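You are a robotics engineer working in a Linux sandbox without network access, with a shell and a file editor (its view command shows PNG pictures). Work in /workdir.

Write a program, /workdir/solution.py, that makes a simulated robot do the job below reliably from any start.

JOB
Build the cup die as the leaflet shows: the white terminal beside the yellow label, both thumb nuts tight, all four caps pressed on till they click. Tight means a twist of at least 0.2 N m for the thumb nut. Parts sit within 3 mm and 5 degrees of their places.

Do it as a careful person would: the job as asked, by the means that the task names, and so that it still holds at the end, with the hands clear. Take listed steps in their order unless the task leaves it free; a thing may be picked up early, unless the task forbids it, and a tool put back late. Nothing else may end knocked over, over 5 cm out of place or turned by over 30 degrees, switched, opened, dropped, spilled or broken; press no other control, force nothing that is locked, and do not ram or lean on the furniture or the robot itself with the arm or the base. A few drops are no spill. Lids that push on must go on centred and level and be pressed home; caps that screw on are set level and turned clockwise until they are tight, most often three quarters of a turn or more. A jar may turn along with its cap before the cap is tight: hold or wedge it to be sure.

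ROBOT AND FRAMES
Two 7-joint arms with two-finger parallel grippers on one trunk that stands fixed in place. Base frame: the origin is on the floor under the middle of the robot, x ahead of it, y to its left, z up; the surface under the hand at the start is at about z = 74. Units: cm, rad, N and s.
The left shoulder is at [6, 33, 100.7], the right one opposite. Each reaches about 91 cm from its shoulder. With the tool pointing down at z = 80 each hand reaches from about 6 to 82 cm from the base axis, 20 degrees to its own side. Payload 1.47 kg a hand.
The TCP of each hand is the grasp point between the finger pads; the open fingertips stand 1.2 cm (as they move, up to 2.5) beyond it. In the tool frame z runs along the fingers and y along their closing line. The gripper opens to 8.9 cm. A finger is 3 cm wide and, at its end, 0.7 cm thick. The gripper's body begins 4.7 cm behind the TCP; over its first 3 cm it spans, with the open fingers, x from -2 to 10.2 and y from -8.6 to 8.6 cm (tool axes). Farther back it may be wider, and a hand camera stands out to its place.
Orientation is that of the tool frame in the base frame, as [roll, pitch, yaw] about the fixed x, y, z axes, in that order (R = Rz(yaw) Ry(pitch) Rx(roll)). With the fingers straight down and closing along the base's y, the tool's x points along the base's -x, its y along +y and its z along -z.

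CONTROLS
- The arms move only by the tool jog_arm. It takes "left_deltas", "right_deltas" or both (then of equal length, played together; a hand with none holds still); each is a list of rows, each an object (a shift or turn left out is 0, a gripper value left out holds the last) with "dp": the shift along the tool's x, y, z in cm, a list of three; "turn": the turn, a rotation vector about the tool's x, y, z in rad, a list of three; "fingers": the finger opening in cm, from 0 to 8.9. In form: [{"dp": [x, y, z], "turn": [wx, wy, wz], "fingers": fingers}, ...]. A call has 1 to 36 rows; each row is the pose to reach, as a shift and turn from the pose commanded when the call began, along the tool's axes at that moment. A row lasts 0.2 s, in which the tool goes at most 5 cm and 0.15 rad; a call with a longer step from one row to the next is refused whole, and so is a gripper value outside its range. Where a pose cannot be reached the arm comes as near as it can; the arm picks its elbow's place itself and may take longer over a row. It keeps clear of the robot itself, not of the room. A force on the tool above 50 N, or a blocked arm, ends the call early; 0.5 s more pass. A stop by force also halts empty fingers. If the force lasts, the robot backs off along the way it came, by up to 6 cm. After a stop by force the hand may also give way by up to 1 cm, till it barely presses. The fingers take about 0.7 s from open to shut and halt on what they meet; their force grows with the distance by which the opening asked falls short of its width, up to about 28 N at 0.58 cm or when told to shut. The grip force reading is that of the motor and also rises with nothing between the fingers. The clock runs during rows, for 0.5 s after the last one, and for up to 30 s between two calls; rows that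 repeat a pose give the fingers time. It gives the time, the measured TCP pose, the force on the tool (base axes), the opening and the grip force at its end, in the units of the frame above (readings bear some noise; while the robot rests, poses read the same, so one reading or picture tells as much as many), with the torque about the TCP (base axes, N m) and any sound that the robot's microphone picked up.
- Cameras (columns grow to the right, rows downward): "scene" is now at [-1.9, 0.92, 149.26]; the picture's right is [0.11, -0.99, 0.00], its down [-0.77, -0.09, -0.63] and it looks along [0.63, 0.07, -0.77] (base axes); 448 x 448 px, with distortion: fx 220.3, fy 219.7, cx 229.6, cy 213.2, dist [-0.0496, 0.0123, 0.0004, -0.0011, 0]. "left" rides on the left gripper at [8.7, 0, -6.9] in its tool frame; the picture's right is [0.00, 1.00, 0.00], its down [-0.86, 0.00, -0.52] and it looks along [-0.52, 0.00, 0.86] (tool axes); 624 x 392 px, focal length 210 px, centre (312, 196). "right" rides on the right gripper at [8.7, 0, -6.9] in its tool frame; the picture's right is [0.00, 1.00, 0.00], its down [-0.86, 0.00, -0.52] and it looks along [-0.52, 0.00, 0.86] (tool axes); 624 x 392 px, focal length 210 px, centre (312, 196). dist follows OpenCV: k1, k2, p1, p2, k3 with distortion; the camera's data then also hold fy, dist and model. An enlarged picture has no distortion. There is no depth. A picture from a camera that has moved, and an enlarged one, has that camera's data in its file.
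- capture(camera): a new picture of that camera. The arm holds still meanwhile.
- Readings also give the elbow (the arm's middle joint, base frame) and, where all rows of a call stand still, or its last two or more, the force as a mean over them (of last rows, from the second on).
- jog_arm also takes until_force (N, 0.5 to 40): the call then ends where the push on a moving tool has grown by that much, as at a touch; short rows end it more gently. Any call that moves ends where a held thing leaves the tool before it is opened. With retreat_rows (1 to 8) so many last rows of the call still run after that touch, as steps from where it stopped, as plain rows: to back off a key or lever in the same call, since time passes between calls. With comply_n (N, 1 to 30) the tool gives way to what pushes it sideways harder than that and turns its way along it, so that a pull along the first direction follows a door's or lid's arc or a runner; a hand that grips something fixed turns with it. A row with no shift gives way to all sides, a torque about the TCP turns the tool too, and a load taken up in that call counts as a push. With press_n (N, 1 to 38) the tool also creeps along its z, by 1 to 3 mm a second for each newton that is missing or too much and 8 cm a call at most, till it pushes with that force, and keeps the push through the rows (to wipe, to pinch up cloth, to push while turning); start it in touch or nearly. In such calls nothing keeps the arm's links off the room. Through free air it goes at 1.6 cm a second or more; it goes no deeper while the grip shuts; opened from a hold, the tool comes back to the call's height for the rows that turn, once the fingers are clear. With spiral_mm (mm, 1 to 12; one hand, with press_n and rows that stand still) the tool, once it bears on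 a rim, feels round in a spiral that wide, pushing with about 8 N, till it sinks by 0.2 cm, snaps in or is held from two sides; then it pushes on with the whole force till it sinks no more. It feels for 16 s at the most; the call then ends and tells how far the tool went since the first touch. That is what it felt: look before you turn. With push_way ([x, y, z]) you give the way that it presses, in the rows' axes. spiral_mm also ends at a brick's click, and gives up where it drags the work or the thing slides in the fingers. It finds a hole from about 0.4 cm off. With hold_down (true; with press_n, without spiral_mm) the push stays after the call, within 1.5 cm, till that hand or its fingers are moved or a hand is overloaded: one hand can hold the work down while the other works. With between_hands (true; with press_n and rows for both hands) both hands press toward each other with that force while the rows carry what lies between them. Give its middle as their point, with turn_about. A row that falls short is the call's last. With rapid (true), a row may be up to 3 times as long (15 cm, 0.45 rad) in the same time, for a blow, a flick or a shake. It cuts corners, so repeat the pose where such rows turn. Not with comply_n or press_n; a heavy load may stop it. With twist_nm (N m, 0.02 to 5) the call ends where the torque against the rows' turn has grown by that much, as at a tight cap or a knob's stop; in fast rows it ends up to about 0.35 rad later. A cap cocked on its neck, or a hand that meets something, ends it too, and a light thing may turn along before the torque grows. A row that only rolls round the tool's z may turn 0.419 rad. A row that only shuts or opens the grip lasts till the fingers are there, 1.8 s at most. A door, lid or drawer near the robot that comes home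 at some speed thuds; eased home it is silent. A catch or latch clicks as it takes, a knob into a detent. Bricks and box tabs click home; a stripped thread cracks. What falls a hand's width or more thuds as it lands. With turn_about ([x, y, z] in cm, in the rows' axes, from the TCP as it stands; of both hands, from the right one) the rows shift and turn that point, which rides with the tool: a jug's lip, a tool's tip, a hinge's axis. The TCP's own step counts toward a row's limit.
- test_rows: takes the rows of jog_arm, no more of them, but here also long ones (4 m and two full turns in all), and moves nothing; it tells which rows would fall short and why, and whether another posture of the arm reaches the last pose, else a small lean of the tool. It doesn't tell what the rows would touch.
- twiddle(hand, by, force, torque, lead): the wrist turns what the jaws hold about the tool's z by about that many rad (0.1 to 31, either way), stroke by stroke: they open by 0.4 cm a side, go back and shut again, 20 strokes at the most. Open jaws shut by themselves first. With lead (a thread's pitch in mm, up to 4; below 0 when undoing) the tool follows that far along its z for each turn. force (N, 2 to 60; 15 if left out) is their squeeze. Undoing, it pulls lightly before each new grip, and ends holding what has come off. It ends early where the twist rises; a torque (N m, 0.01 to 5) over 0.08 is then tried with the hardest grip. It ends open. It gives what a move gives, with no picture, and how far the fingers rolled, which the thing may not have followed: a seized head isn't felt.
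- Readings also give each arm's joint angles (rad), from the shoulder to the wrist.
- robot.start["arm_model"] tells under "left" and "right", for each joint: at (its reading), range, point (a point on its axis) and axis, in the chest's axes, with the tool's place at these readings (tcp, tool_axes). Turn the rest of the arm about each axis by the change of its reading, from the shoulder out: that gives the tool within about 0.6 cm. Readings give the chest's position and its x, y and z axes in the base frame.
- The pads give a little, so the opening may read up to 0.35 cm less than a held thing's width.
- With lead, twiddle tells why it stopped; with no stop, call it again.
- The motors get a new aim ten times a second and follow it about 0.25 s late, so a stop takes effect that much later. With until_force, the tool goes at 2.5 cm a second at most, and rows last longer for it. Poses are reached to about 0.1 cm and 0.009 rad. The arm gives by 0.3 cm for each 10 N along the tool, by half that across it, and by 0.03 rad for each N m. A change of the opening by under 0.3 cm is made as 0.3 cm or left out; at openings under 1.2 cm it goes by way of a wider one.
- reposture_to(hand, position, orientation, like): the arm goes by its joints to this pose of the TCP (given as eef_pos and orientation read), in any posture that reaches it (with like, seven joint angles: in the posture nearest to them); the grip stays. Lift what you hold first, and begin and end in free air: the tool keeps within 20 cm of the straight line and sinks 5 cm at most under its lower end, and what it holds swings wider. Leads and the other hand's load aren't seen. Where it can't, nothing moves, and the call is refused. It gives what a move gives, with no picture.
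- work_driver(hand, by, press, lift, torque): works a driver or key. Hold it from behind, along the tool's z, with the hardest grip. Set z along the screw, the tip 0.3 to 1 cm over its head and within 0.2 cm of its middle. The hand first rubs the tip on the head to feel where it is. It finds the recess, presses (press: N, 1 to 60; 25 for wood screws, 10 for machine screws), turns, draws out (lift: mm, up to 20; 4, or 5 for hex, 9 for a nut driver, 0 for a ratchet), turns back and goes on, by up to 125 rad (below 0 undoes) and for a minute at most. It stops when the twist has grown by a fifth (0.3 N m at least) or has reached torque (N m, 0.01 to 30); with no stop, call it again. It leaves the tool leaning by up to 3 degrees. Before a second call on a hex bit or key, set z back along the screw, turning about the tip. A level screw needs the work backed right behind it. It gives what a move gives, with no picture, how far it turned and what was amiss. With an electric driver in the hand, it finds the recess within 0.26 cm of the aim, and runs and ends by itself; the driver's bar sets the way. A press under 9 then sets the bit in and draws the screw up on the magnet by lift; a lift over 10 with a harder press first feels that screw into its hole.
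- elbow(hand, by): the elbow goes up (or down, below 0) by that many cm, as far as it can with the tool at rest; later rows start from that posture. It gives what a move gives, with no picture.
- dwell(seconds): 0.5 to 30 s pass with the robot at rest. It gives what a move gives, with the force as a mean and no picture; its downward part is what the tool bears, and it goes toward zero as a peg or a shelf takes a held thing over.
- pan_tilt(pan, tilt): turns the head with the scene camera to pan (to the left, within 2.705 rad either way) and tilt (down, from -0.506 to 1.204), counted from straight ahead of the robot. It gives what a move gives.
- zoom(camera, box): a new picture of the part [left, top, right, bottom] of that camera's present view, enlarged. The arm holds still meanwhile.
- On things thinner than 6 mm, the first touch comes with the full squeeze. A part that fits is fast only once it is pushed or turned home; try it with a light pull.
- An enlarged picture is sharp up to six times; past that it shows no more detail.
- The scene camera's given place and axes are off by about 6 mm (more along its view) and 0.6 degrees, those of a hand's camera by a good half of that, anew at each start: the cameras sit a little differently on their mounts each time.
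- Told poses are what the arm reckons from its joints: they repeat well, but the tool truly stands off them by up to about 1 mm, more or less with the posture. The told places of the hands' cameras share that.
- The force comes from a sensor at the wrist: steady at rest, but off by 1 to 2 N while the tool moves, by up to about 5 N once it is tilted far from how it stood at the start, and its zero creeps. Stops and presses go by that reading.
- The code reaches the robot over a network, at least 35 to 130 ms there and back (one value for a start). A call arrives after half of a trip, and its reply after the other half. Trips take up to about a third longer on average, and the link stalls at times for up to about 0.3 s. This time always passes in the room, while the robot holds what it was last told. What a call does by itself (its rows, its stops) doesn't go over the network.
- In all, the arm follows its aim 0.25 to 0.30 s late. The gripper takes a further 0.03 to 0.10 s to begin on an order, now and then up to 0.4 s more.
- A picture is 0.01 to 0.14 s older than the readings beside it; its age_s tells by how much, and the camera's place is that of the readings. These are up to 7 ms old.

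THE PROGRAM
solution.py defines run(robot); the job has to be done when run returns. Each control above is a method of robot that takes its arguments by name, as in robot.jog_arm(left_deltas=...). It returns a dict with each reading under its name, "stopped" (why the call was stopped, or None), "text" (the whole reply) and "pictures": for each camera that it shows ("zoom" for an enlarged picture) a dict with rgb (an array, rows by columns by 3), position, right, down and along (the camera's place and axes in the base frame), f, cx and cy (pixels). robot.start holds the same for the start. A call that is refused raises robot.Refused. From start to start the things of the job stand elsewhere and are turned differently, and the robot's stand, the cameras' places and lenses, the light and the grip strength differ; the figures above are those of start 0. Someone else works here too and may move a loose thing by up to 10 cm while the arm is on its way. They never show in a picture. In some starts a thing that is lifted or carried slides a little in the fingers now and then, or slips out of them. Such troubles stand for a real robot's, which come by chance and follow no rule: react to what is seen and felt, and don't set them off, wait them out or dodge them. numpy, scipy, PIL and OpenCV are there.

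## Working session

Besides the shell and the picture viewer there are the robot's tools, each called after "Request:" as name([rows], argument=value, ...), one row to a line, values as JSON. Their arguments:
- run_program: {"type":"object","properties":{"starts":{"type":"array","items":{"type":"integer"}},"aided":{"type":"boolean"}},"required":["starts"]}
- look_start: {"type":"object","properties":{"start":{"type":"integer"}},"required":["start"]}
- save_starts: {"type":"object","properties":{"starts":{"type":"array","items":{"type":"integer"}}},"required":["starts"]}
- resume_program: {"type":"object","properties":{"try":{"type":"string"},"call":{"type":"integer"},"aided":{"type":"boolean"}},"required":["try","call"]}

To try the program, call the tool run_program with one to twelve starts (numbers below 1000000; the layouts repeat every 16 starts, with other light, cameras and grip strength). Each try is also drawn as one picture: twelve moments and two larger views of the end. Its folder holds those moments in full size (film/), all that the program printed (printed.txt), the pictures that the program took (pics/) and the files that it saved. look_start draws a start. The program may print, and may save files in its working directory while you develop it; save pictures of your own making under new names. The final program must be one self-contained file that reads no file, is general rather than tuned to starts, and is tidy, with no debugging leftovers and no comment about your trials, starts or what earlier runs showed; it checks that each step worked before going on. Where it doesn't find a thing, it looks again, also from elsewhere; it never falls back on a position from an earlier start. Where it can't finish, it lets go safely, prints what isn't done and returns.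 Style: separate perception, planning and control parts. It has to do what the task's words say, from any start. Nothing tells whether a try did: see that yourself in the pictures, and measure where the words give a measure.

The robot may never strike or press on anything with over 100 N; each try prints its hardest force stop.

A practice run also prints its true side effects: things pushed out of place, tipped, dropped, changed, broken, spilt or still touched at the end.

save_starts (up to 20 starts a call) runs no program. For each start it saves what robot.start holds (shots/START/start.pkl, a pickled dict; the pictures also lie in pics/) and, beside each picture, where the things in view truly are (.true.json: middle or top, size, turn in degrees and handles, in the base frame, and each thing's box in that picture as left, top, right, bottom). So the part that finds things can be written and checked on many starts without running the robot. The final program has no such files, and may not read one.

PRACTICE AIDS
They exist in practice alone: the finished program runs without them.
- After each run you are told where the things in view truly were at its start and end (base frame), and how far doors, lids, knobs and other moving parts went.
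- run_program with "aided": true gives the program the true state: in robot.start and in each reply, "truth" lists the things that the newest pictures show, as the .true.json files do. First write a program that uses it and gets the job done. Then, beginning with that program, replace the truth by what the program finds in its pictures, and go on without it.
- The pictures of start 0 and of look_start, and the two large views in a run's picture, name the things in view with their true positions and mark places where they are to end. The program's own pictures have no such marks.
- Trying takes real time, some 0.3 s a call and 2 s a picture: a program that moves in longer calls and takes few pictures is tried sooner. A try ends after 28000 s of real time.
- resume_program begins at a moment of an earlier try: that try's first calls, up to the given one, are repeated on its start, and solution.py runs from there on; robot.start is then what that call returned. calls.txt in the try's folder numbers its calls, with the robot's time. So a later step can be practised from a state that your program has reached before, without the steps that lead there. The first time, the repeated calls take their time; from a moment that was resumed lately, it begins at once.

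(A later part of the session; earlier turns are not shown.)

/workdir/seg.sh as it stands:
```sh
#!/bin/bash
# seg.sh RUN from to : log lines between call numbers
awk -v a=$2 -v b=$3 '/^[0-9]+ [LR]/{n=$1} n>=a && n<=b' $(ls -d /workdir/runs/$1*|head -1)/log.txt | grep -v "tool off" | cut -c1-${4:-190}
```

```bash
cd /workdir && ./seg.sh 031_start110 320 430
```

```text
320 R 11r p[50.99 -1.28 100.04] F[0.2 -0.4 -0.4] w0.00
321 R repostu p[30.1 -51.99 104.06] F[0.6 -0.5 -0.5] w0.00
322 L 24r f8.9 p[69.36 30.23 83.45] F[0.2 0.4 -0.4] w8.89
   refine cavity block merit 0.90 at [69.54 31.01 76.34] lean 0.1
324 L 5r f6.6 p[69.44 30.35 80.12] F[0.2 0.1 -0.6] w6.61
   refine cavity block merit 0.90 at [69.56 31.05 76.34] lean 0.0
326 L 3r p[69.58 30.26 80.05] F[0.2 0.4 -0.5] w6.61
327 L 5r until_=5 p[69.57 30.27 78.36] F[0.4 0.2 -0.6] w6.61
328 L 1r f0.0 p[69.5 30.26 78.44] F[0.6 0.3 -0.6] w5.21
   held 0.85 d[-0. -0.04 0.14] turn[0.1 0.2 0. ]
   plan_put p[53.42 2.37 82.03] head 91 tilt -0 c0.1 0.1s
CHAOS drop cavity block row 11 of 20 at [62.97 17.23 85.14]
330 L 14r f6.1 p[62.74 12.03 87.15] F[1. 0.3 -0.5] w6.09
331 L 1r f0.0 p[62.72 12.02 87. ] F[0.5 0.1 -0.5] w0.00
=== MISHAP cavity block: chaos (checkpoint 331, real 1544s)
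PRINT cavity block: chaos
332 L 1r f0.0 p[62.72 12.01 87. ] F[0.4 0.2 -0.5] w0.00
333 L 4r until_=15 p[62.71 12.03 88.12] F[0.4 0.5 -0.3] w0.00
334 L 12r f8.9 p[56.42 8.39 102.6 ] F[0.3 -0.1 -0.5] w8.89
336 L 14r f8.9 p[61.94 21.57 99.25] F[0.1 0.2 -0.6] w8.89
338 L 14r f8.9 p[63.23 12.61 104.8 ] F[0.3 0.1 -0.4] w8.89
340 L 14r f8.9 p[55.74 5.71 95.45] F[0.7 -0.1 -0.7] w8.89
342 L 14r f8.9 p[60.61 20.1 102.8 ] F[0.5 0.1 -0.6] w8.89
   locate[sight_die] die share 0.64 d[0.15 -0.24 -0. ] turn[-0. -0. -0.5]
   review missing ['cavity block'] 6s
   search cavity block [63.25 18.33 76.34] lean 0 17.0s
344 L 19r p[59.77 17.44 89.2 ] F[0.4 0.2 -0.6] w8.89
345 L 18r f8.9 p[59.06 14.92 98.89] F[0.3 0.2 -0.6] w8.89
347 L 14r f8.9 p[61.65 26.34 94.88] F[0. 0.1 -0.5] w8.89
349 L 14r f8.9 p[62.76 18.44 100.56] F[0.3 0.1 -0.6] w8.89
351 L 14r f8.9 p[57.45 11.32 91.17] F[0.8 -0.2 -0.5] w8.89
353 L 14r f8.9 p[61.26 23.39 98.95] F[0. 0.1 -0.7] w8.89
   search cavity block [63.28 18.38 76.34] lean 1 19.1s
   scrutinise cavity block True 49s
=== cavity block (checkpoint 354, real 1633s)
   plan_pick left cost 0.6 direct True p[63.24 19.14 79.17] head -89 tilt -0 hold [-0.75 0. 3.93] 2.1s
355 L 10r f8.9 p[63.15 19.19 83.61] F[0.4 0.4 -0.7] w8.89
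   refine cavity block merit 0.88 at [63.28 18.2 76.34] lean 0.2
357 L 5r f6.6 p[63.15 19.06 80.15] F[0.5 0.4 -0.8] w6.61
   refine cavity block merit 0.92 at [63.28 18.21 76.34] lean 0.1
359 L 3r p[63.18 19.03 80.08] F[0.4 0.3 -0.6] w6.61
360 L 3r until_=5 p[63.21 19.03 79.15] F[0.2 0.1 -0.4] w6.61
361 L 1r f0.0 p[63.18 19.05 79.13] F[-0.7 0.3 0.3] w5.21
   held 0.88 d[0. -0. -0.01] turn[-0.1 0.1 0. ]
   plan_put p[53.57 3.7 82.83] head -90 tilt -0 c0.1 0.1s
363 L 19r p[62.44 8.35 88.17] F[0.1 -0.1 -0.4] w0.00 STOP 15: the held thing left the tool
=== MISHAP cavity block: the left hand didn't get to its goal (stopped in row 15 (left hand): the held thing left the tool; the commanded pose is now the measured one) (checkpoint 363, real 
PRINT cavity block: the left hand didn't get to its goal (stopped in row 15 (left hand): the held thing left the tool; the commanded pose is now the measured one)
364 L 1r f0.0 p[62.49 8.37 88.14] F[0.4 0.3 -0.8] w0.00
365 L 4r until_=15 p[62.46 8.36 89.16] F[0.3 0.3 -0.8] w0.00
366 L 20r p[59.2 6.06 89.24] F[0.4 0.2 -0.9] w0.00
367 L 19r f8.9 p[55.86 3.68 102.76] F[0.4 0.5 -0.7] w8.89
369 L 14r f8.9 p[62.32 16.33 99.25] F[-0.3 0.2 -0.6] w8.89
371 L 14r f8.9 p[62.99 7.3 104.82] F[0.2 0.2 -0.4] w8.89
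373 L 14r f8.9 p[54.78 0.88 95.57] F[0.3 0.1 -0.6] w8.89
375 L 14r f8.9 p[61.03 15.01 102.72] F[0.1 0. -0.7] w8.89
   locate[sight_die] die share 0.59 d[-0.02 -0. -0. ] turn[0. -0. -0.2]
   locate[sight_die] die share 0.59 d[-0.02 0. -0. ] turn[0. -0. -0.2]
   review missing ['cavity block'] 11s
   search cavity block [59.34 10.17 77.45] lean 154 16.7s
377 L 19r p[57.74 11.13 89.8 ] F[0.2 0.3 -1. ] w8.86
378 L 19r f8.9 p[54.74 7.39 99.91] F[0.3 0.3 -0.4] w8.89
380 L 14r f8.9 p[58.95 18.3 96.11] F[-0.3 0.3 -0.8] w8.89
382 L 14r f8.9 p[58.88 10.29 101.6 ] F[0.2 0.1 -0.6] w8.89
384 L 14r f8.9 p[52.52 4.15 92.33] F[0.5 -0.1 -0.8] w8.89
386 L 14r f8.9 p[58.16 15.43 100. ] F[0.3 0.1 -0.7] w8.89
   search cavity block [59.31 10.23 77.42] lean 154 15.4s
   scrutinise cavity block True 45s
=== cavity block (checkpoint 387, real 1755s)
   plan_pick None 0.4s
   plan_pick None 0.4s
   plan_drag [59.31 10.23 79.58] [1.53 3.7 0. ]
388 L 1r f0.0 p[58.15 15.42 99.99] F[0.3 0.2 -0.7] w0.00
389 L 11r p[59.49 11.02 84.11] F[0.4 0.4 -0.6] w0.00
390 L 10r until_=3 p[59.52 11.08 81.64] F[0.5 0.1 -0.8] w0.00
391 L 15r press_=12 p[61.29 14.26 80.45] F[-1.2 -3.5 13.4] w0.00
=== MISHAP cavity block: the cavity block lay where it couldn't be grasped (checkpoint 391, real 1778s)
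PRINT cavity block: the cavity block lay where it couldn't be grasped
392 L 4r until_=15 p[61.11 14.77 80.55] F[3.4 -1.1 0.3] w0.00
393 L 20r p[57.41 11.51 90.49] F[-0.2 0.5 -0.6] w0.00
394 L 19r f8.9 p[53.71 7.96 102.7 ] F[0.4 0.2 -0.6] w8.89 j3=0.9
396 L 14r f8.9 p[59.38 20.8 99.24] F[-0.2 0.2 -0.8] w8.89
398 L 14r f8.9 p[60.52 11.92 104.84] F[0.2 0.3 -0.7] w8.89
400 L 14r f8.9 p[52.71 5.12 95.5 ] F[0.5 0.1 -0.5] w8.89
402 L 14r f8.9 p[58.16 19.43 102.82] F[-0.1 0.3 -0.7] w8.89
   locate[sight_die] die share 0.62 d[0.01 0.01 -0. ] turn[-0. -0. 0.1]
   review missing ['cavity block'] 6s
   search cavity block [60.13 12.35 77.16] lean 160 16.0s
404 L 19r p[56.81 14.2 92.85] F[0.2 0.3 -0.7] w8.89
405 L 19r f8.9 p[55.63 9.39 99.69] F[0.3 0.3 -0.7] w8.89 j3=0.8
407 L 14r f8.9 p[59.38 20.41 95.66] F[-0.1 0.5 -0.8] w8.89 j3=0.8
409 L 14r f8.9 p[59.72 12.57 101.35] F[0.1 0.4 -0.6] w8.89
411 L 14r f8.9 p[53.55 6.02 92.02] F[0.3 0.2 -0.8] w8.89
413 L 14r f8.9 p[58.72 17.71 99.69] F[0.1 0.4 -0.7] w8.89
   search cavity block [60.12 12.41 77.22] lean 160 24.8s
   scrutinise cavity block True 52s
=== cavity block (checkpoint 414, real 1876s)
   plan_pick None 0.4s
   plan_pick None 0.4s
   plan_drag [60.12 12.41 79.16] [0. 4. 0.]
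415 L 1r f0.0 p[58.72 17.71 99.69] F[0.2 0.3 -0.6] w0.00
416 L 10r p[59.94 13.32 83.63] F[0.2 0.3 -0.8] w0.00
417 L 10r until_=3 p[59.98 13.34 81.15] F[0.2 0.4 -0.5] w0.00
418 L 15r press_=12 p[60.58 17.24 80.9 ] F[4.2 -0.4 11.9] w0.00
=== MISHAP cavity block: the cavity block lay where it couldn't be grasped (checkpoint 418, real 1899s)
PRINT cavity block: the cavity block lay where it couldn't be grasped
419 L 4r until_=15 p[60.19 17.39 81.04] F[2.9 -0.3 1.9] w0.00
420 L 21r p[57.07 13.82 91.06] F[0.7 0.4 -0.4] w0.00
421 L 20r f8.9 p[54.04 10.09 102.65] F[0.3 0.4 -0.4] w8.89 j3=1.0
423 L 14r f8.9 p[59.08 23.17 99.29] F[0. 0.3 -0.9] w8.89 j3=1.0
425 L 14r f8.9 p[60.56 14.2 104.73] F[0.1 0.4 -0.7] w8.89
427 L 14r f8.9 p[53.08 7.2 95.58] F[0.5 0.2 -0.7] w8.89
429 L 14r f8.9 p[57.88 21.71 102.81] F[0. 0.2 -0.6] w8.89
   locate[sight_die] die share 0.64 d[0.01 0.01 -0. ] turn[-0. -0. 0.2]
   review missing ['cavity block'] 9s
   search cavity block [60.57 16.24 77.06] lean 162 20.4s
```

```bash
cd /workdir && cat src/a_geom.py src/c_parts.py
```

```text
"""Builds the cup die from its twenty loose parts, in the order of the leaflet.

Perception matches edge models of the parts to the hand cameras' pictures, planning picks
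grasps and paths over a height map of what was seen, and control moves the hands by feel.
Lengths are in cm, angles in rad and forces in N. A pose is a 4 x 4 matrix.
"""

from dataclasses import dataclass, field, replace
from functools import cached_property, lru_cache

import cv2
import numpy as np
from scipy.optimize import linprog
from scipy.spatial.transform import Rotation

# ======================================================================================
# Geometry
# ======================================================================================

X, Y, Z = np.eye(3)
DEG = np.pi / 180


def pose(position=(0, 0, 0), turn=(0, 0, 0)):
    """Pose(s) from position(s) and rotation vector(s)."""
    position, turn = np.broadcast_arrays(np.asarray(position, float), np.asarray(turn, float))
    out = np.zeros(position.shape[:-1] + (4, 4))
    matrices = Rotation.from_rotvec(turn.reshape(-1, 3).copy()).as_matrix()
    out[..., :3, :3] = matrices.reshape(position.shape + (3,))
    out[..., :3, 3] = position
    out[..., 3, 3] = 1
    return out


def pose_from_axes(position, axes):
    return pose(position, Rotation.from_matrix(np.transpose(axes)).as_rotvec())


def spin(axis, angle):
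    return pose(turn=np.multiply.outer(angle, axis))


def inverse(frame):
    return np.linalg.inv(frame)


def rotate(frame, vectors):
    return np.asarray(vectors) @ np.swapaxes(frame[..., :3, :3], -1, -2)


def apply(frame, points):
    """Points (M x 3) of one or many frames, in the frames' parent."""
    return rotate(frame, points) + frame[..., None, :3, 3]


def place(frame, point):
    """One point of one or many frames, in the frames' parent."""
    return apply(frame, [point])[..., 0, :]


def origin(frame):
    return frame[..., :3, 3]


def raised(frame, height):
    return pose(np.multiply.outer(height, Z)) @ frame


def turn_of(frame):
    matrices = frame[..., :3, :3]
    return Rotation.from_matrix(matrices.reshape(-1, 3, 3)).as_rotvec().reshape(matrices.shape[:-1])


def norm(vectors):
    return np.linalg.norm(vectors, axis=-1)


def unit(vectors):
    return vectors / np.maximum(norm(vectors), 1e-9)[..., None]


def wrap(angle):
    return (angle + np.pi) % (2 * np.pi) - np.pi


def grid(*axes):
    return np.stack(np.meshgrid(*axes, indexing="ij"), -1).reshape(-1, len(axes))


def around(count):
    return np.arange(count) * 2 * np.pi / count


def angle_between(one, other):
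    return np.arctan2(norm(np.cross(one, other)), np.sum(one * other, -1))


def swing(start, end):
    """Rotation vector of the shortest turn that takes one direction to another."""
    return unit(np.cross(start, end)) * angle_between(start, end)[..., None]


def tool_pose(position, heading, tilt=0.0):
    """A hand pointing down, its camera looking toward `heading`; tilt > 0 raises the camera."""
    return pose(position) @ spin(Z, heading) @ spin(Y, np.pi + np.asarray(tilt))


def lean_and_heading(tool):
    """Splits a tool's orientation into a lean (rotation vector) from straight down and a heading."""
    lean = swing(-Z, tool[..., :3, 2])
    upright = pose(turn=-lean) @ tool
    return lean, np.arctan2(-upright[..., 0, 1], upright[..., 1, 1])


# ======================================================================================
# The things of the job. Each stands on its own z = 0 (the die base: its top face), and its
# x runs along the die, so that the yellow label and the white terminal lie toward -y.
# ======================================================================================

STUDS, NESTS, BUSHES = (-7.9, 7.9), (-2.9, 2.9), (-12.4, 12.4)
THREAD, PITCH = 0.75, 0.125     # how far a nut is screwed on, and how far in one turn
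TIGHT = 0.2                     # the least twist of a tight nut, N m
HOME = 0.28                     # how far above its place a part may seem to be


@dataclass(eq=False)
class Kind:
    name: str
    shape: Shape
    colour: str
    width: float = 0.0              # between the fingers
    levels: tuple = ()              # heights on the part at which the fingertips may end
    round: bool = False
    reversible: bool = False        # it may lie end for end
    two_faced: bool = False         # it may lie upside down
    upright: float = 0.8            # cosine of the most that the hand may lean when it puts the part in
    mark: tuple = None              # a colour, and patches of which one shows it; tells ends and kinds apart


@dataclass(eq=False)
class Thing:
    kind: Kind
    pose: np.ndarray
    loose: bool = False
    vetted: bool = False            # seen closely from all sides since it came to rest

    @property
    def centre(self):
        return place(self.pose, self.kind.shape.centre)

    @property
    def flipped(self):
        return self.pose @ pose(2 * self.kind.shape.centre[2] * Z, np.pi * Y)

    def face_up(self):
        """Of two faces that are alike, takes the upper one as the top."""
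        if self.kind.two_faced and self.pose[2, 2] < 0:
            self.pose = self.flipped


def symmetries(kind):
    """Turns of a thing after which it is as good as before."""
    return spin(Z, around(24 if kind.round else 2 if kind.reversible else 1))


def plate(length, width, thickness, *holes):
    shape = Shape(0.3).box((-length / 2, -width / 2, 0), (length / 2, width / 2, thickness))
    for radius, places in holes:
        shape.bore(radius, thickness, at=places, bottom=0)
    return shape


def turned(*profile):
    return Shape(0.15).lathe(*profile)


def patch(low, high, z):
    return grid(np.linspace(low[0], high[0], 6), np.linspace(low[1], high[1], 2), [z])


def dot(z):
    return patch((-0.1, -0.1), (0.1, 0.1), z)


TRAY = Kind("tray", plate(80, 32, 1.2), "wood")
LEAFLET = Kind("leaflet", plate(42, 29.7, 0.1), "white")
HOLDER = Kind("pillar holder", turned((1.7, 0), (1.7, 3)).bore(0.97, 3), "wood", round=True)
BASE = Kind("die base",
            Shape(0.25).box((-14.93, -4.39, -1.6), (14.93, 4.39, 0)).rectangle((-8.5, -4.27), (0.5, -2.96), 0)
            .lathe((0.4, 0), (0.4, 5.65), (0.3, 5.75), at=STUDS)
            .lathe((1.6, 0), (1.6, 3), at=BUSHES).bore(0.83, 3, 0.15, at=BUSHES),
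            "steel", mark=("pale yellow", patch((-8, -4), (0, -3.2), 0)))
INSULATOR = Kind("insulating plate", plate(18.8, 5.18, 0.8, (0.46, STUDS)),
                 "brown", 5.18, (0.2, 0.4), reversible=True, two_faced=True)
HEATER = Kind("heater plate",
              plate(18.8, 5.18, 1.2, (0.46, STUDS), (0.95, NESTS)).box((4.2, -3.8, 0.2), (6.6, -2.6, 1.06)),
              "black", 5.18, (0.25, 0.6), mark=("white", patch((4.5, -3.5), (6.3, -2.9), 1.06)))
CAVITY = Kind("cavity block", plate(18.8, 5.18, 2.2, (0.46, STUDS)).bore(2.12, 2.2, at=NESTS),
              "steel", 5.18, (0.5, 1.0, 1.7), reversible=True)
PUNCH_PLATE = Kind("punch plate", plate(29, 4.2, 1.2, (0.84, BUSHES), (0.48, NESTS)),
                   "teal", 4.2, (0.25, 0.65), reversible=True, two_faced=True)
PLUG = Kind("ejector plug", turned((0.76, 0), (0.9, 0.15), (0.9, 1.85), (0.76, 2)),
            "brass", 1.8, (1.35, 0.8), round=True, two_faced=True)
NUT = Kind("thumb nut",
           turned((0.75, 0), (0.75, 0.5), (1.31, 0.5), (1.29, 1.6)).bore(0.42, 1.6, 0.07, bottom=0),
           "brass", 2.65, (0.55,), round=True, upright=0.999, mark=("dark", dot(1.55), dot(0.05)))
PUNCH = Kind("cup punch",
             turned((1.27, 0), (2, 1.35), (1.65, 1.35), (1.65, 4.65), (1.5, 4.8), (0.4, 4.8), (0.4, 6.8), (0.22, 7.1)),
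             "steel", 3.3, (2.6, 3.2), round=True)
RING = Kind("draw ring", turned((2.5, 0), (2.5, 0.95), (2.45, 1)).bore(1.72, 1, 0.06, bottom=0),
            "brass", 5.0, (0.25, 0.55), round=True, two_faced=True)
PILLAR = Kind("guide pillar", turned((0.65, 0), (0.8, 0.15), (0.8, 10.7), (0.5, 11)).circle(0.8, 2.7),
              "steel", 1.6, (7.5, 6.0), round=True, mark=("dark", np.r_[dot(0.6), dot(1.6)]))
SPRING = Kind("rubber spring", turned((1.6, 0), (1.6, 4.6)).bore(0.87, 4.6, bottom=0),
              "red", 3.2, (2.0, 3.0, 1.0), round=True, two_faced=True)
PILLAR_CAP = Kind("pillar cap", turned((1.25, 0), (1.25, 1.2), (1.25, 1.42), (1.05, 1.62)).circle(0.84, 0),
                  "yellow", 2.5, (0.4, 0.9), round=True, mark=("yellow", dot(1.62)))
PUNCH_CAP = Kind("punch cap", turned((0.9, 0), (0.9, 1), (0.9, 1.42), (0.7, 1.62)).circle(0.44, 0),
                 "black", 1.8, (0.4, 0.9), round=True)

# The loose parts, those that are easiest to tell first.
STOCK = {PUNCH_PLATE: 1, HEATER: 1, INSULATOR: 1, CAVITY: 1, SPRING: 2, RING: 2, PUNCH: 2, NUT: 2,
         PILLAR_CAP: 2, PLUG: 2, PUNCH_CAP: 2, PILLAR: 2}


@dataclass(eq=False)
class Step:
    """One part of the leaflet: its place on the base, and what guides it in from which height."""
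    kind: Kind
    x: float
    z: float
    guide: Kind
    entry: float
    fit: str = "sliding"    # or "tight", "screwed" or "snapped"
    part: Thing = None      # once it is on the die
    clicked: bool = False
    done: bool = False

    @property
    def name(self):
        return self.kind.name if not self.x else f"{'left' if self.x < 0 else 'right'} {self.kind.name}"

    @property
    def depth(self):
        return self.entry - self.z

    @property
    def rest(self):
        """How far from home the part comes to rest before it is screwed or pressed."""
        return {"screwed": THREAD, "snapped": 0.15}.get(self.fit, 0.0)

    @property
    def slack(self):
        """How far from home it may be when the fingers let go of it."""
        return self.depth - 0.35 if self.fit == "tight" else self.rest + HOME


def leaflet():
    table = [(INSULATOR, [0], 0.0, BASE, 5.75),
             (HEATER, [0], 0.8, BASE, 5.75),
             (PLUG, NESTS, 0.8, HEATER, 2.0, "tight"),
             (CAVITY, [0], 2.0, BASE, 5.75),
             (NUT, STUDS, 4.2, BASE, 5.75, "screwed"),
             (PUNCH, NESTS, 2.82, CAVITY, 4.2),
             (RING, NESTS, 4.2, PUNCH, 7.62),
             (PILLAR, BUSHES, 0.0, BASE, 3.0),
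             (SPRING, BUSHES, 3.0, PILLAR, 11.0),
             (PUNCH_PLATE, [0], 7.6, BASE, 11.0),
             (PILLAR_CAP, BUSHES, 9.8, PILLAR, 11.0, "snapped"),
             (PUNCH_CAP, NESTS, 8.9, PUNCH, 9.92, "snapped")]
    return [Step(kind, x, *rest) for kind, places, *rest in table for x in places]


CAMERA_MOUNT = pose_from_axes((8.7, 0, -6.95), [(0, 1, 0), (-0.856, 0, -0.517), (-0.517, 0, 0.856)])


def fingertip(width):
    """How far the fingertips stand beyond the TCP at this opening."""
    return np.sqrt(5.5 ** 2 - (width / 2 - 0.9) ** 2) - 3


@lru_cache(maxsize=128)
def gripper(width, whole=False):
    """What the hand's camera sees of the gripper, or the whole hand up to the wrist; in the tool's frame."""
    shape, half, tip = Shape(9), width / 2, fingertip(width)
    for side in (-1, 1):
        shape.box((-1.5, side * half, tip - 1.1), (1.5, side * (half + 0.7), tip))
        shape.box((-1.5, side * half, tip - 4.1), (1.5, side * (half + 1.35), tip - 1.1))
        shape.box((-1.5, side * half, -7), (1.5, side * (half + 1.8), tip - 3.9))
        shape.box((-1.5, side * half, -8), (1.5, side * (5.5 + 0.75 * half), -4.2))
    shape.box((-2.2, -5.2, -8), (2.9, 5.2, -4.7))
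    if whole:
        shape.box((-6, -5.2, -12), (3.8, 5.2, -8)).box((3.8, -2.2, -12), (10.7, 2.2, -6.2))
        shape.lathe((5.5, -30), (5, -12))
    return Kind("gripper", shape, "black")
```

```bash
cd /workdir && cat src/g_plan.py
```

```text
def probes(width, held=None, hold=None, pitch=0.7):
    """Points on the hand, and on a thing held at the pose `hold`, in the tool's frame."""
    points = gripper(round(width, 1), True).shape.skin(pitch)
    return points if held is None else np.r_[points, apply(hold, held.kind.shape.skin(pitch))]


def headroom(relief, tools, points, margin):
    """For each tool pose, the least height of the points over whatever lies within `margin` of them."""
    chunks = [apply(chunk, points) for chunk in np.array_split(tools, len(tools) // 200 + 1)]
    return np.concatenate([(chunk[..., 2] - relief.under(chunk, margin)).min(1) for chunk in chunks])


def hand_costs(arm, relief, tools, width, opening, rise):
    """What it costs to have the hand at each pose around a thing that wide, and `rise` above it."""
    shape, tools = tools.shape[:-2], tools.reshape(-1, 4, 4)
    shut = probes(width)
    points = np.r_[probes(opening), shut[shut[:, 2] > 0]]
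    points = points[(points[:, 2] > -9) | (np.arange(len(points)) % 5 == 0)]
    costs, left = np.full(len(tools), np.inf), np.flatnonzero(tools[:, 2, 2] < -0.05)
    left = left[norm(origin(tools[left]) - 20 * tools[left, :3, 2] - arm.shoulder) < 80]
    left = left[headroom(relief, tools[left], points[points[:, 2] > 0], 0.25) > 0.06]
    left = left[headroom(relief, tools[left], points, 0.25) > 0.06]
    if len(left):
        crowding = sum(0.5 * (headroom(relief, tools[left], points, margin) < 0.06) for margin in (0.5, 1.0, 1.75))
        crowding += 3 * np.maximum(1 - headroom(relief, tools[left], points[points[:, 2] < -3], 0.75), 0)
        lean = angle_between(tools[left, :3, 2], -Z)
        strain = np.maximum(arm.strain(tools[left], relief), arm.strain(raised(tools[left], rise)))
        costs[left] = crowding + 2 * lean + strain
    return costs.reshape(shape)


@lru_cache(maxsize=None)
def grasps(kind):
    """Tool poses in a thing's frame at which the fingers can hold it, and what each costs."""
    depth, tip = min(0.9, kind.width / 2 - 0.35), fingertip(kind.width)
    levels = np.array(kind.levels)
    if kind.round:
        level, tilt, offset = grid(range(len(levels)), np.array([-30, -15, -8, 0, 8, 15, 30]) * DEG, (0, -0.8, 0.8)).T
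        tools = tool_pose(np.outer(levels[level.astype(int)] + depth, Z) + np.outer(offset, X), 0.0, tilt)
        return tools @ pose((depth - tip) * Z), 0.2 * level + np.where(offset * tilt, np.inf, 2 * np.abs(offset))
    length = kind.shape.high[0]
    level, offset, end, tilt, roll = grid(range(len(levels)), np.linspace(-0.8, 0.8, 9) * length,
                                          around(1 if kind.reversible else 2), np.arange(-30, 46, 15) * DEG,
                                          np.arange(-10, 11, 5) * DEG).T
    tools = pose(np.outer(offset, X), np.outer(roll, X)) @ tool_pose((0, 0, 0), end, tilt)
    corners = apply(tools, grid((-1.5, 1.5), (-kind.width / 2, kind.width / 2), [tip])).reshape(-1, 2, 2, 3)
    lowest = np.take_along_axis(corners, corners[..., 2].argmin(1)[:, None, :, None], 1)[:, 0]
    tools = raised(tools, levels[level.astype(int)] - lowest[..., 2].max(1))
    tools = pose(np.outer(offset - (lowest[..., 0].mean(1) + corners[..., 0].mean((1, 2))) / 2, X)) @ tools
    costs = 0.2 * level + 0.45 * np.abs(offset) + 12 * np.abs(roll) + 1.5 * np.abs(tilt)
    if kind is HEATER:
        costs[offset > 2] = np.inf      # the terminal is in the way
    return tools, costs


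@lru_cache(maxsize=None)
def turning_grasps(kind):
    """Grasps from any side of a round thing, each costed with the best way to set it down from there."""
    length, tip = kind.shape.high[2], fingertip(kind.width)
    depths = (-0.55, -0.4, -0.15, 0.2, 0.45, 0.7, 1.1)      # a slanting finger takes a thin thing with its corner
    along, depth, tilt = grid(np.linspace(-0.5, length + 0.5, 11), depths, around(36)).T
    tools = tool_pose(np.outer(along, Z), 0.0, tilt) @ pose(np.outer(depth - tip, Z))
    heights = np.arange(0.05, length, 0.1)
    across, _, down = np.moveaxis(apply(inverse(tools), np.outer(heights, Z)), -1, 0)
    inside = np.minimum(1.6 - np.abs(across), tip - down)       # how far the thing's axis lies within the pads
    excess = 2 * kind.shape.radii(heights) - kind.width
    bearing = 0.1 * np.sum((inside > 0.25) & (np.abs(excess) < 0.1), 1)
    usable = (bearing > 0.45) & ~np.any((inside > -0.6) & (excess > 0.1), 1) & (down.min(1) > -3.5)
    costs = 1 / bearing[usable] + 0.1 * np.abs(along[usable] - length / 2)
    return tools[usable], costs + releases(kind, inverse(tools[usable]))[1].min(0)


def releases(kind, holds):
    """Attitudes in which a held round thing can be let go on level ground, for all tilts of the hand, and their
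    costs. Let go near enough to upright, it rights itself; on its side it needs one more grasp."""
    shape, tilts = kind.shape, np.arange(-65, 66, 5) * DEG
    tools = tool_pose((0, 0, 0), 0.0, tilts)
    frames = tools[:, None] @ holds
    lowest = np.array([apply(each, shape.points[::3])[..., 2].min(-1) for each in frames])
    room = apply(tools, probes(kind.width + 0.8))[..., 2].min(1)[:, None] - lowest
    angle = np.arccos(np.clip(np.abs(frames[..., 2, 2]) if kind.two_faced else frames[..., 2, 2], -1, 1))
    tipping, askew = np.arctan2(shape.drums[0][2], shape.centre[2]), np.abs(angle - np.pi / 2)
    costs = np.select([angle < 0.55 * tipping, askew < 0.5], [2 * angle / tipping, 10 + 2 * askew], 20 - angle)
    drop = np.maximum(0.25 - room, 0)
    costs += np.abs(tilts)[:, None] + 2 * np.maximum(0.8 - room, 0) + np.where(drop < 0.7, 4 * drop, np.inf)
    frames[..., :3, 3] -= place(frames, shape.centre) * (1, 1, 0) + (lowest - drop)[..., None] * Z
    return frames, costs


def centred(hold, kind):
    """A thing's pose in the tool's frame once the fingers have squared it up and taken it to the middle."""
    if kind.round:
        turn = swing(hold[:3, 2], unit(hold[:3, 2] * (1, 0, 1)))
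    else:
        turn = swing(hold[:3, 1], np.sign(hold[1, 1]) * Y)
    hold = moved(hold, fingertip(kind.width) * Z, np.r_[0, 0, 0, turn])
    return pose(-hold[1, 3] * Y) @ hold


@dataclass
class Pick:
    cost: float
    thing: Thing
    hand: object
    tool: np.ndarray
    opening: float
    direct: bool        # whether the thing can go straight to its place from this grasp


DETOUR = 4     # what it costs to set a thing down and take it again


def plan_pick(hands, world, thing, seat, rise, without=()):
    """The best way to take a thing: so that it can go to its seat, or else to a better place for a new grasp."""
    kind, relief, plans = thing.kind, world.relief(thing, *without), []
    tumbled = kind.round and thing.pose[2, 2] < 0.7
    tools, costs = turning_grasps(kind) if tumbled else grasps(kind)
    picks = thing.pose @ symmetries(kind)[:, None] @ tools
    likely = (np.abs(picks[..., 2, 1]) < (0.3 if kind.round else 0.65)) & (picks[..., 2, 2] < -0.6) & np.isfinite(costs)
    central = (np.abs(origin(tools)[:, 0]) < 3.5) & (costs < 3) & (tools[:, 2, 2] < -kind.upright) & (not tumbled)
    repeats = sum(np.abs(picks - miss).sum((-2, -1)) < 2 for miss in world.misses)
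    for hand in hands:
        put_costs = np.full(len(tools), np.inf)
        put_costs[central] = hand_costs(hand.arm, relief, seat @ symmetries(kind)[:, None] @ tools[central],
                                        kind.width, kind.width + 0.8, rise).min(0)
        for spare, risk in ((1.4, 0), (0.7, 1.5)):
            total = np.full(likely.shape, np.inf)
            total[likely] = hand_costs(hand.arm, relief, picks[likely], kind.width, kind.width + spare, 5)
            total += risk + 2 * repeats + costs + np.minimum(put_costs, DETOUR)
            total += 0.3 if hand.parked else 0.03 * norm(turn_of(picks @ inverse(hand.tool)))
            best = np.unravel_index(total.argmin(), total.shape)
            plans.append(Pick(total[best], thing, hand, picks[best], kind.width + spare, put_costs[best[1]] < DETOUR))
    best = min(plans, key=lambda plan: plan.cost)
    return best if np.isfinite(best.cost) else None


def plan_clearing(hands, world, thing, seat):
    """If loose things keep the fingers from a part, a way to take the nearest of them; else None."""
    def gap(other):
        points = [apply(each.pose, each.kind.shape.skin(1.0)) for each in (thing, other)]
        return norm(points[0][:, None] - points[1]).min()

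    near = sorted((other for other in world.others(thing) if other.loose and gap(other) < 4), key=gap)
    if near and plan_pick(hands, world, thing, seat, 0, near):
        for other in near:
            pick = plan_pick(hands, world, other, seat, 0)
            if pick:
                return replace(pick, direct=False)
    return None


def plan_drag(world, thing):
    """The point on top of a thing by which to draw it, and the shift that brings it most into the open."""
    relief, skin = world.relief(thing), apply(thing.pose, thing.kind.shape.skin(0.5))
    near = skin[norm((skin - thing.centre)[:, :2]) < 0.5 + 0.5 * thing.kind.width]
    shifts = rotate(spin(Z, around(16)), 4 * X)
    swept = skin + np.linspace(0.2, 1, 5)[:, None, None, None] * shifts[:, None]
    bumps = np.mean(relief.under(swept, 0) > swept[..., 2] + 0.2, (0, 2))
    crowding = np.mean(relief.under(swept[-1], 2) > skin[:, 2].min() + 0.3, 1)
    remoteness = norm(thing.centre + shifts - world.base.centre * (1, 0, 1))
    return np.r_[thing.centre[:2], near[:, 2].max()], shifts[np.argmin(10 * bumps + crowding + 0.02 * remoteness)]


def plan_put(hand, world, goals, rise, extra=0.0):
    """Of the poses that the held thing may be brought to, the one that suits the hand best, and its cost."""
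    kind, tools = hand.held.kind, goals @ inverse(hand.hold)
    relief = world.relief(hand.held)
    costs = np.minimum(*(hand_costs(hand.arm, relief, raised(tools, drop), kind.width, kind.width + 0.8, rise)
                         + 3 * drop for drop in (0.0, 0.4)))
    costs += extra + 0.05 * norm(turn_of(tools @ inverse(hand.tool)))
    return (goals[costs.argmin()], costs.min()) if np.isfinite(costs).any() else (None, np.inf)


def plan_rest(hands, hand, world, seat):
    """A free place near the robot to set the held thing down, the right way up if that can be done."""
    kind, relief = hand.held.kind, world.relief(hand.held)
    spots = grid(np.arange(34, 70, 2.0), np.arange(-40, 41, 2.0), [0.0])
    spots[:, 2] = Relief(world.table, world.all(TRAY)).under(spots)
    spots = spots[(relief.under(spots) < spots[:, 2] + 0.1) & (norm((spots - hand.arm.shoulder)[:, :2]) < 64)]
    inserter = min((each.arm.shoulder for each in hands), key=lambda shoulder: norm(shoulder - origin(seat)))
    reach = (spots - inserter) * (1, 1, 0)
    costs = 0.03 * norm(spots - hand.held.centre) + 0.2 * np.maximum(np.abs(norm(reach) - 50) - 10, 0)
    costs += sum(relief.under(spots, kind.width / 2 + margin) > spots[:, 2] + 0.3 for margin in (2, 3, 5))
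    costs += sum(2 * (norm(spots - rest) < 8) for rest in world.rests)
    costs += 0.2 * (relief.under(np.linspace(hand.held.centre, spots, 30), 2.0).max(0) - spots[:, 2])
    stances, stance_costs = releases(kind, hand.hold[None]) if kind.round else (pose()[None, None], np.zeros((1, 1)))
    options = []
    for index in np.argsort(stance_costs[:, 0]):
        least = stance_costs[index, 0]
        if not np.isfinite(least) or any(cost < least + 2 for _, cost in options):
            break
        goals = pose(spots)[:, None] @ spin(Z, around(24)) @ stances[index, 0]
        sole = apply(goals, kind.shape.skin(1.5)[::3])
        ground = spots[:, 2, None, None]
        level = np.all((relief.under(sole, 1.0) < ground + 0.3) & (relief.under(sole, 0) > ground - 0.3), -1)
        lengthwise = np.abs(np.sum(goals[..., :3, 2] * unit(reach)[:, None], -1)) * (least > 10)
        extra = (least + costs[:, None] + 2 * lengthwise)[level]
        some = np.argsort(extra, kind="stable")[:1000]
        options.append(plan_put(hand, world, goals[level][some], 3, extra[some]))
    return min(options, key=lambda option: option[1], default=[None])[0]


def plan_hover(hand, step, goal):
    """Where the tool waits over a part's way in; a plate waits to one side, as it would hide the die."""
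    sides = np.outer((0, 0) if step.kind.round else (8.5, -8.5), goal[:3, 1])
    tools = pose(sides + (step.depth + 2.2) * Z) @ goal @ inverse(hand.hold)
    return tools[np.argmin(hand.arm.strain(tools) + 0.1 * norm(origin(tools) - origin(hand.tool)))]


def plan_reach(hands, relief, point, width, leans):
    """A hand, and a pose at which it has its fingertips, that far apart, at a point. It points straight down, or
    leans outward by one of the given angles."""
    plans = [(np.inf, None, None)]
    for hand in hands:
        outward = pose(point, np.outer(leans, unit(np.cross(point - hand.arm.shoulder, Z))))
        tools = (outward[:, None] @ tool_pose(fingertip(width) * Z, around(24))).reshape(-1, 4, 4)
        costs = hand_costs(hand.arm, relief, raised(tools, 0.3), width, width + 1.4 * (width > 0), 3)
        costs += 2 * hand.parked + 0.1 * norm(turn_of(tools @ inverse(hand.tool)))
        plans.append((costs.min(), hand, tools[costs.argmin()]))
    return min(plans, key=lambda plan: plan[0])[1:]


def plan_view(hand, world, point, distance, heading=np.pi, tilt=20 * DEG):
    """A tool pose from which the camera sees a point past the fingers, near the wished heading and tilt."""
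    turns, tilts = grid(wrap(around(24)), np.arange(-15, 51, 5) * DEG).T
    tools = tool_pose((0, 0, 0), heading + turns, tilts)
    tools[:, :3, 3] = point - place(tools @ CAMERA_MOUNT, distance * unit(Z - 0.16 * Y))
    costs = np.abs(turns) + 2 * np.abs(tilts - tilt) + hand.arm.strain(tools)
    costs[headroom(world.relief(), tools, probes(hand.width, pitch=1.5), 2.0) < 2] = np.inf
    return tools[costs.argmin()] if np.isfinite(costs.min()) else None


def glide(start, goal, shares, turn=None):
    """Poses between two tool poses; the heading changes by `turn`, else the short way."""
    (lean, heading), (last_lean, last_heading) = lean_and_heading(start), lean_and_heading(goal)
    turn = wrap(last_heading - heading) if turn is None else turn
    places = origin(start) + np.outer(shares, origin(goal) - origin(start))
    return pose(places, lean + np.outer(shares, last_lean - lean)) @ tool_pose((0, 0, 0), heading + shares * turn)


def paced(path, stride, turn=0.13):
    """Rows along a finely drawn path that start and end gently, at most `stride` and `turn` apart."""
    steps = inverse(path[:-1]) @ path[1:]
    clock = np.r_[0, np.cumsum(np.maximum(norm(origin(steps)) / stride, norm(turn_of(steps)) / turn) + 1e-9)]
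    if clock[-1] < 1e-3:
        return path[-1:]
    speeds = np.ones(int(clock[-1]) + 2)
    speeds[[0, -1]] = 0.5
    marks = np.interp(np.cumsum(speeds) / speeds.sum() * clock[-1], clock, np.arange(len(path)))
    before = np.minimum(marks.astype(int), len(steps) - 1)
    shares = (marks - before)[:, None]
    return path[before] @ pose(shares * origin(steps[before]), shares * turn_of(steps[before]))


def straight(start, goal, stride):
    return paced(glide(start, goal, np.linspace(0, 1, 12)), stride)


def jiggle(frame, size, kind):
    """Poses that rub a part to and fro through `frame`, in ever new directions, under a light push."""
    clock = np.arange(1, 21)
    fade = np.minimum(1, (clock[-1] - clock) / 2)
    way = np.c_[np.cos(clock / 6), np.sin(clock / 6), 0 * clock]
    shifts = (size * fade * np.sin(clock))[:, None] * way - 0.15 * Z
    twists = 0.5 * size / kind.shape.high[0] * fade * np.sin(clock / 1.45) * (not kind.round)
    return frame @ pose(shifts, np.outer(twists, Z))


def strides(paths, points):
    """How far the fastest of the tool's points goes over the table from each pose of the paths to the next."""
    return norm(np.diff(apply(paths, points)[..., :2], axis=1)).max(-1)


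def lifted(paths, relief, points, clearance):
    """The paths at the least heights at which the tool's points clear everything, rising and sinking on a slope."""
    room = headroom(relief, paths.reshape(-1, 4, 4), points, 1.25).reshape(paths.shape[:2])
    heights = origin(paths)[..., 2] + clearance - room
    heights[:, [0, -1]] = np.maximum(heights[:, [0, -1]], origin(paths)[:, [0, -1], 2])
    gone = np.cumsum(np.pad(strides(paths, points[::len(points) // 20]), ((0, 0), (1, 0))), 1)
    sloped = heights[:, None] - 1.2 * np.maximum(np.abs(gone[:, None] - gone[..., None]) - 1.5, 0)
    return raised(paths, sloped.max(-1) - origin(paths)[..., 2])


def hazard(paths, world, relief, load):
    """The length of each path, which counts for more where a load would fall far or on to other things."""
    points, ground = apply(paths, load), world.table + TRAY.shape.high[2]
    fall = np.maximum(points[..., 2].min(-1) - ground, 0)
    clutter = np.minimum(3 * np.mean(relief.under(points, 2.0) > ground + 0.3, -1), 1)
    lengths = np.hypot(strides(paths, load), np.diff(origin(paths)[..., 2]))
    return np.sum(lengths * (1 + 0.3 * fall + clutter * (2 + fall))[:, 1:], 1) + 2 * fall[:, 0] + 2 * fall[:, -1]


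def plan_rise(hand, height):
    """Rows that swing the whole arm up about its shoulder, which a wrist at its limits doesn't hinder."""
    axis = unit(np.cross(origin(hand.tool) - hand.arm.shoulder, Z))
    path = moved(hand.tool, hand.arm.shoulder, np.outer(np.arange(0, 1.5, 0.03), np.r_[0, 0, 0, axis]))
    return paced(path[:np.argmax(origin(path)[:, 2] > height) + 2], 3)


def plan_route(hand, world, goal, clearance, stride):
    """Rows that go straight up, along a curve as low as `clearance` allows, and straight down. A load goes
    round other things rather than over them."""
    relief, start, shares = world.relief(hand.held), hand.tool, np.linspace(0, 1, 46)
    wanted = hand.arm.sense * (hand.joints[6] - hand.arm.solve(goal)[0][0, 6])
    turn = wanted + wrap(lean_and_heading(goal)[1] - lean_and_heading(start)[1] - wanted)
    paths = np.array([glide(start, goal, np.clip((shares - max(late, 0)) / (1 - abs(late)), 0, 1), turn)
                      for late in (0, -0.6, 0.6)])
    paths[..., :3, 3] = origin(glide(start, goal, shares))
    inward = unit((hand.arm.shoulder - (origin(start) + origin(goal)) / 2) * (1, 1, 0))
    bends = np.multiply.outer([(0, 0), (8, 8), (19, 19)], inward)
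    if hand.held:
        pulls = np.concatenate([[0 * X]] + [rotate(spin(Z, around(8)), size * X) for size in (10, 24)])
        bends = np.r_[bends, pulls[grid(range(len(pulls)), range(len(pulls)))]]
    bows = 3 * (shares * (1 - shares))[:, None] * (np.c_[1 - shares, shares] @ bends)
    paths = (pose(bows)[:, None] @ paths).reshape(-1, len(shares), 4, 4)
    if hand.held:
        load = apply(hand.hold, hand.held.kind.shape.paint)
        stretch = norm(place(paths, -22 * Z) - hand.arm.shoulder)
        overreach = np.maximum(stretch.max(1) - np.maximum(stretch[:, [0, -1]].max(1), 70), 0)
        risks = hazard(lifted(paths, relief, load, clearance), world, relief, load) + 50 * overreach
        paths = paths[np.argsort(risks)[:24]]
    paths = lifted(paths, relief, probes(hand.width, hand.held, hand.hold), clearance)
    costs = hazard(paths, world, relief, load) if hand.held else np.arange(len(paths))
    misses = np.sum(~hand.arm.solve(paths[:, ::3])[1].reshape(len(paths), -1), 1)
    path = paths[np.argmin(costs + 1000 * misses)]
    return np.r_[straight(start, path[0], 0.6 * stride), paced(path, stride), straight(path[-1], goal, 0.6 * stride)]
```

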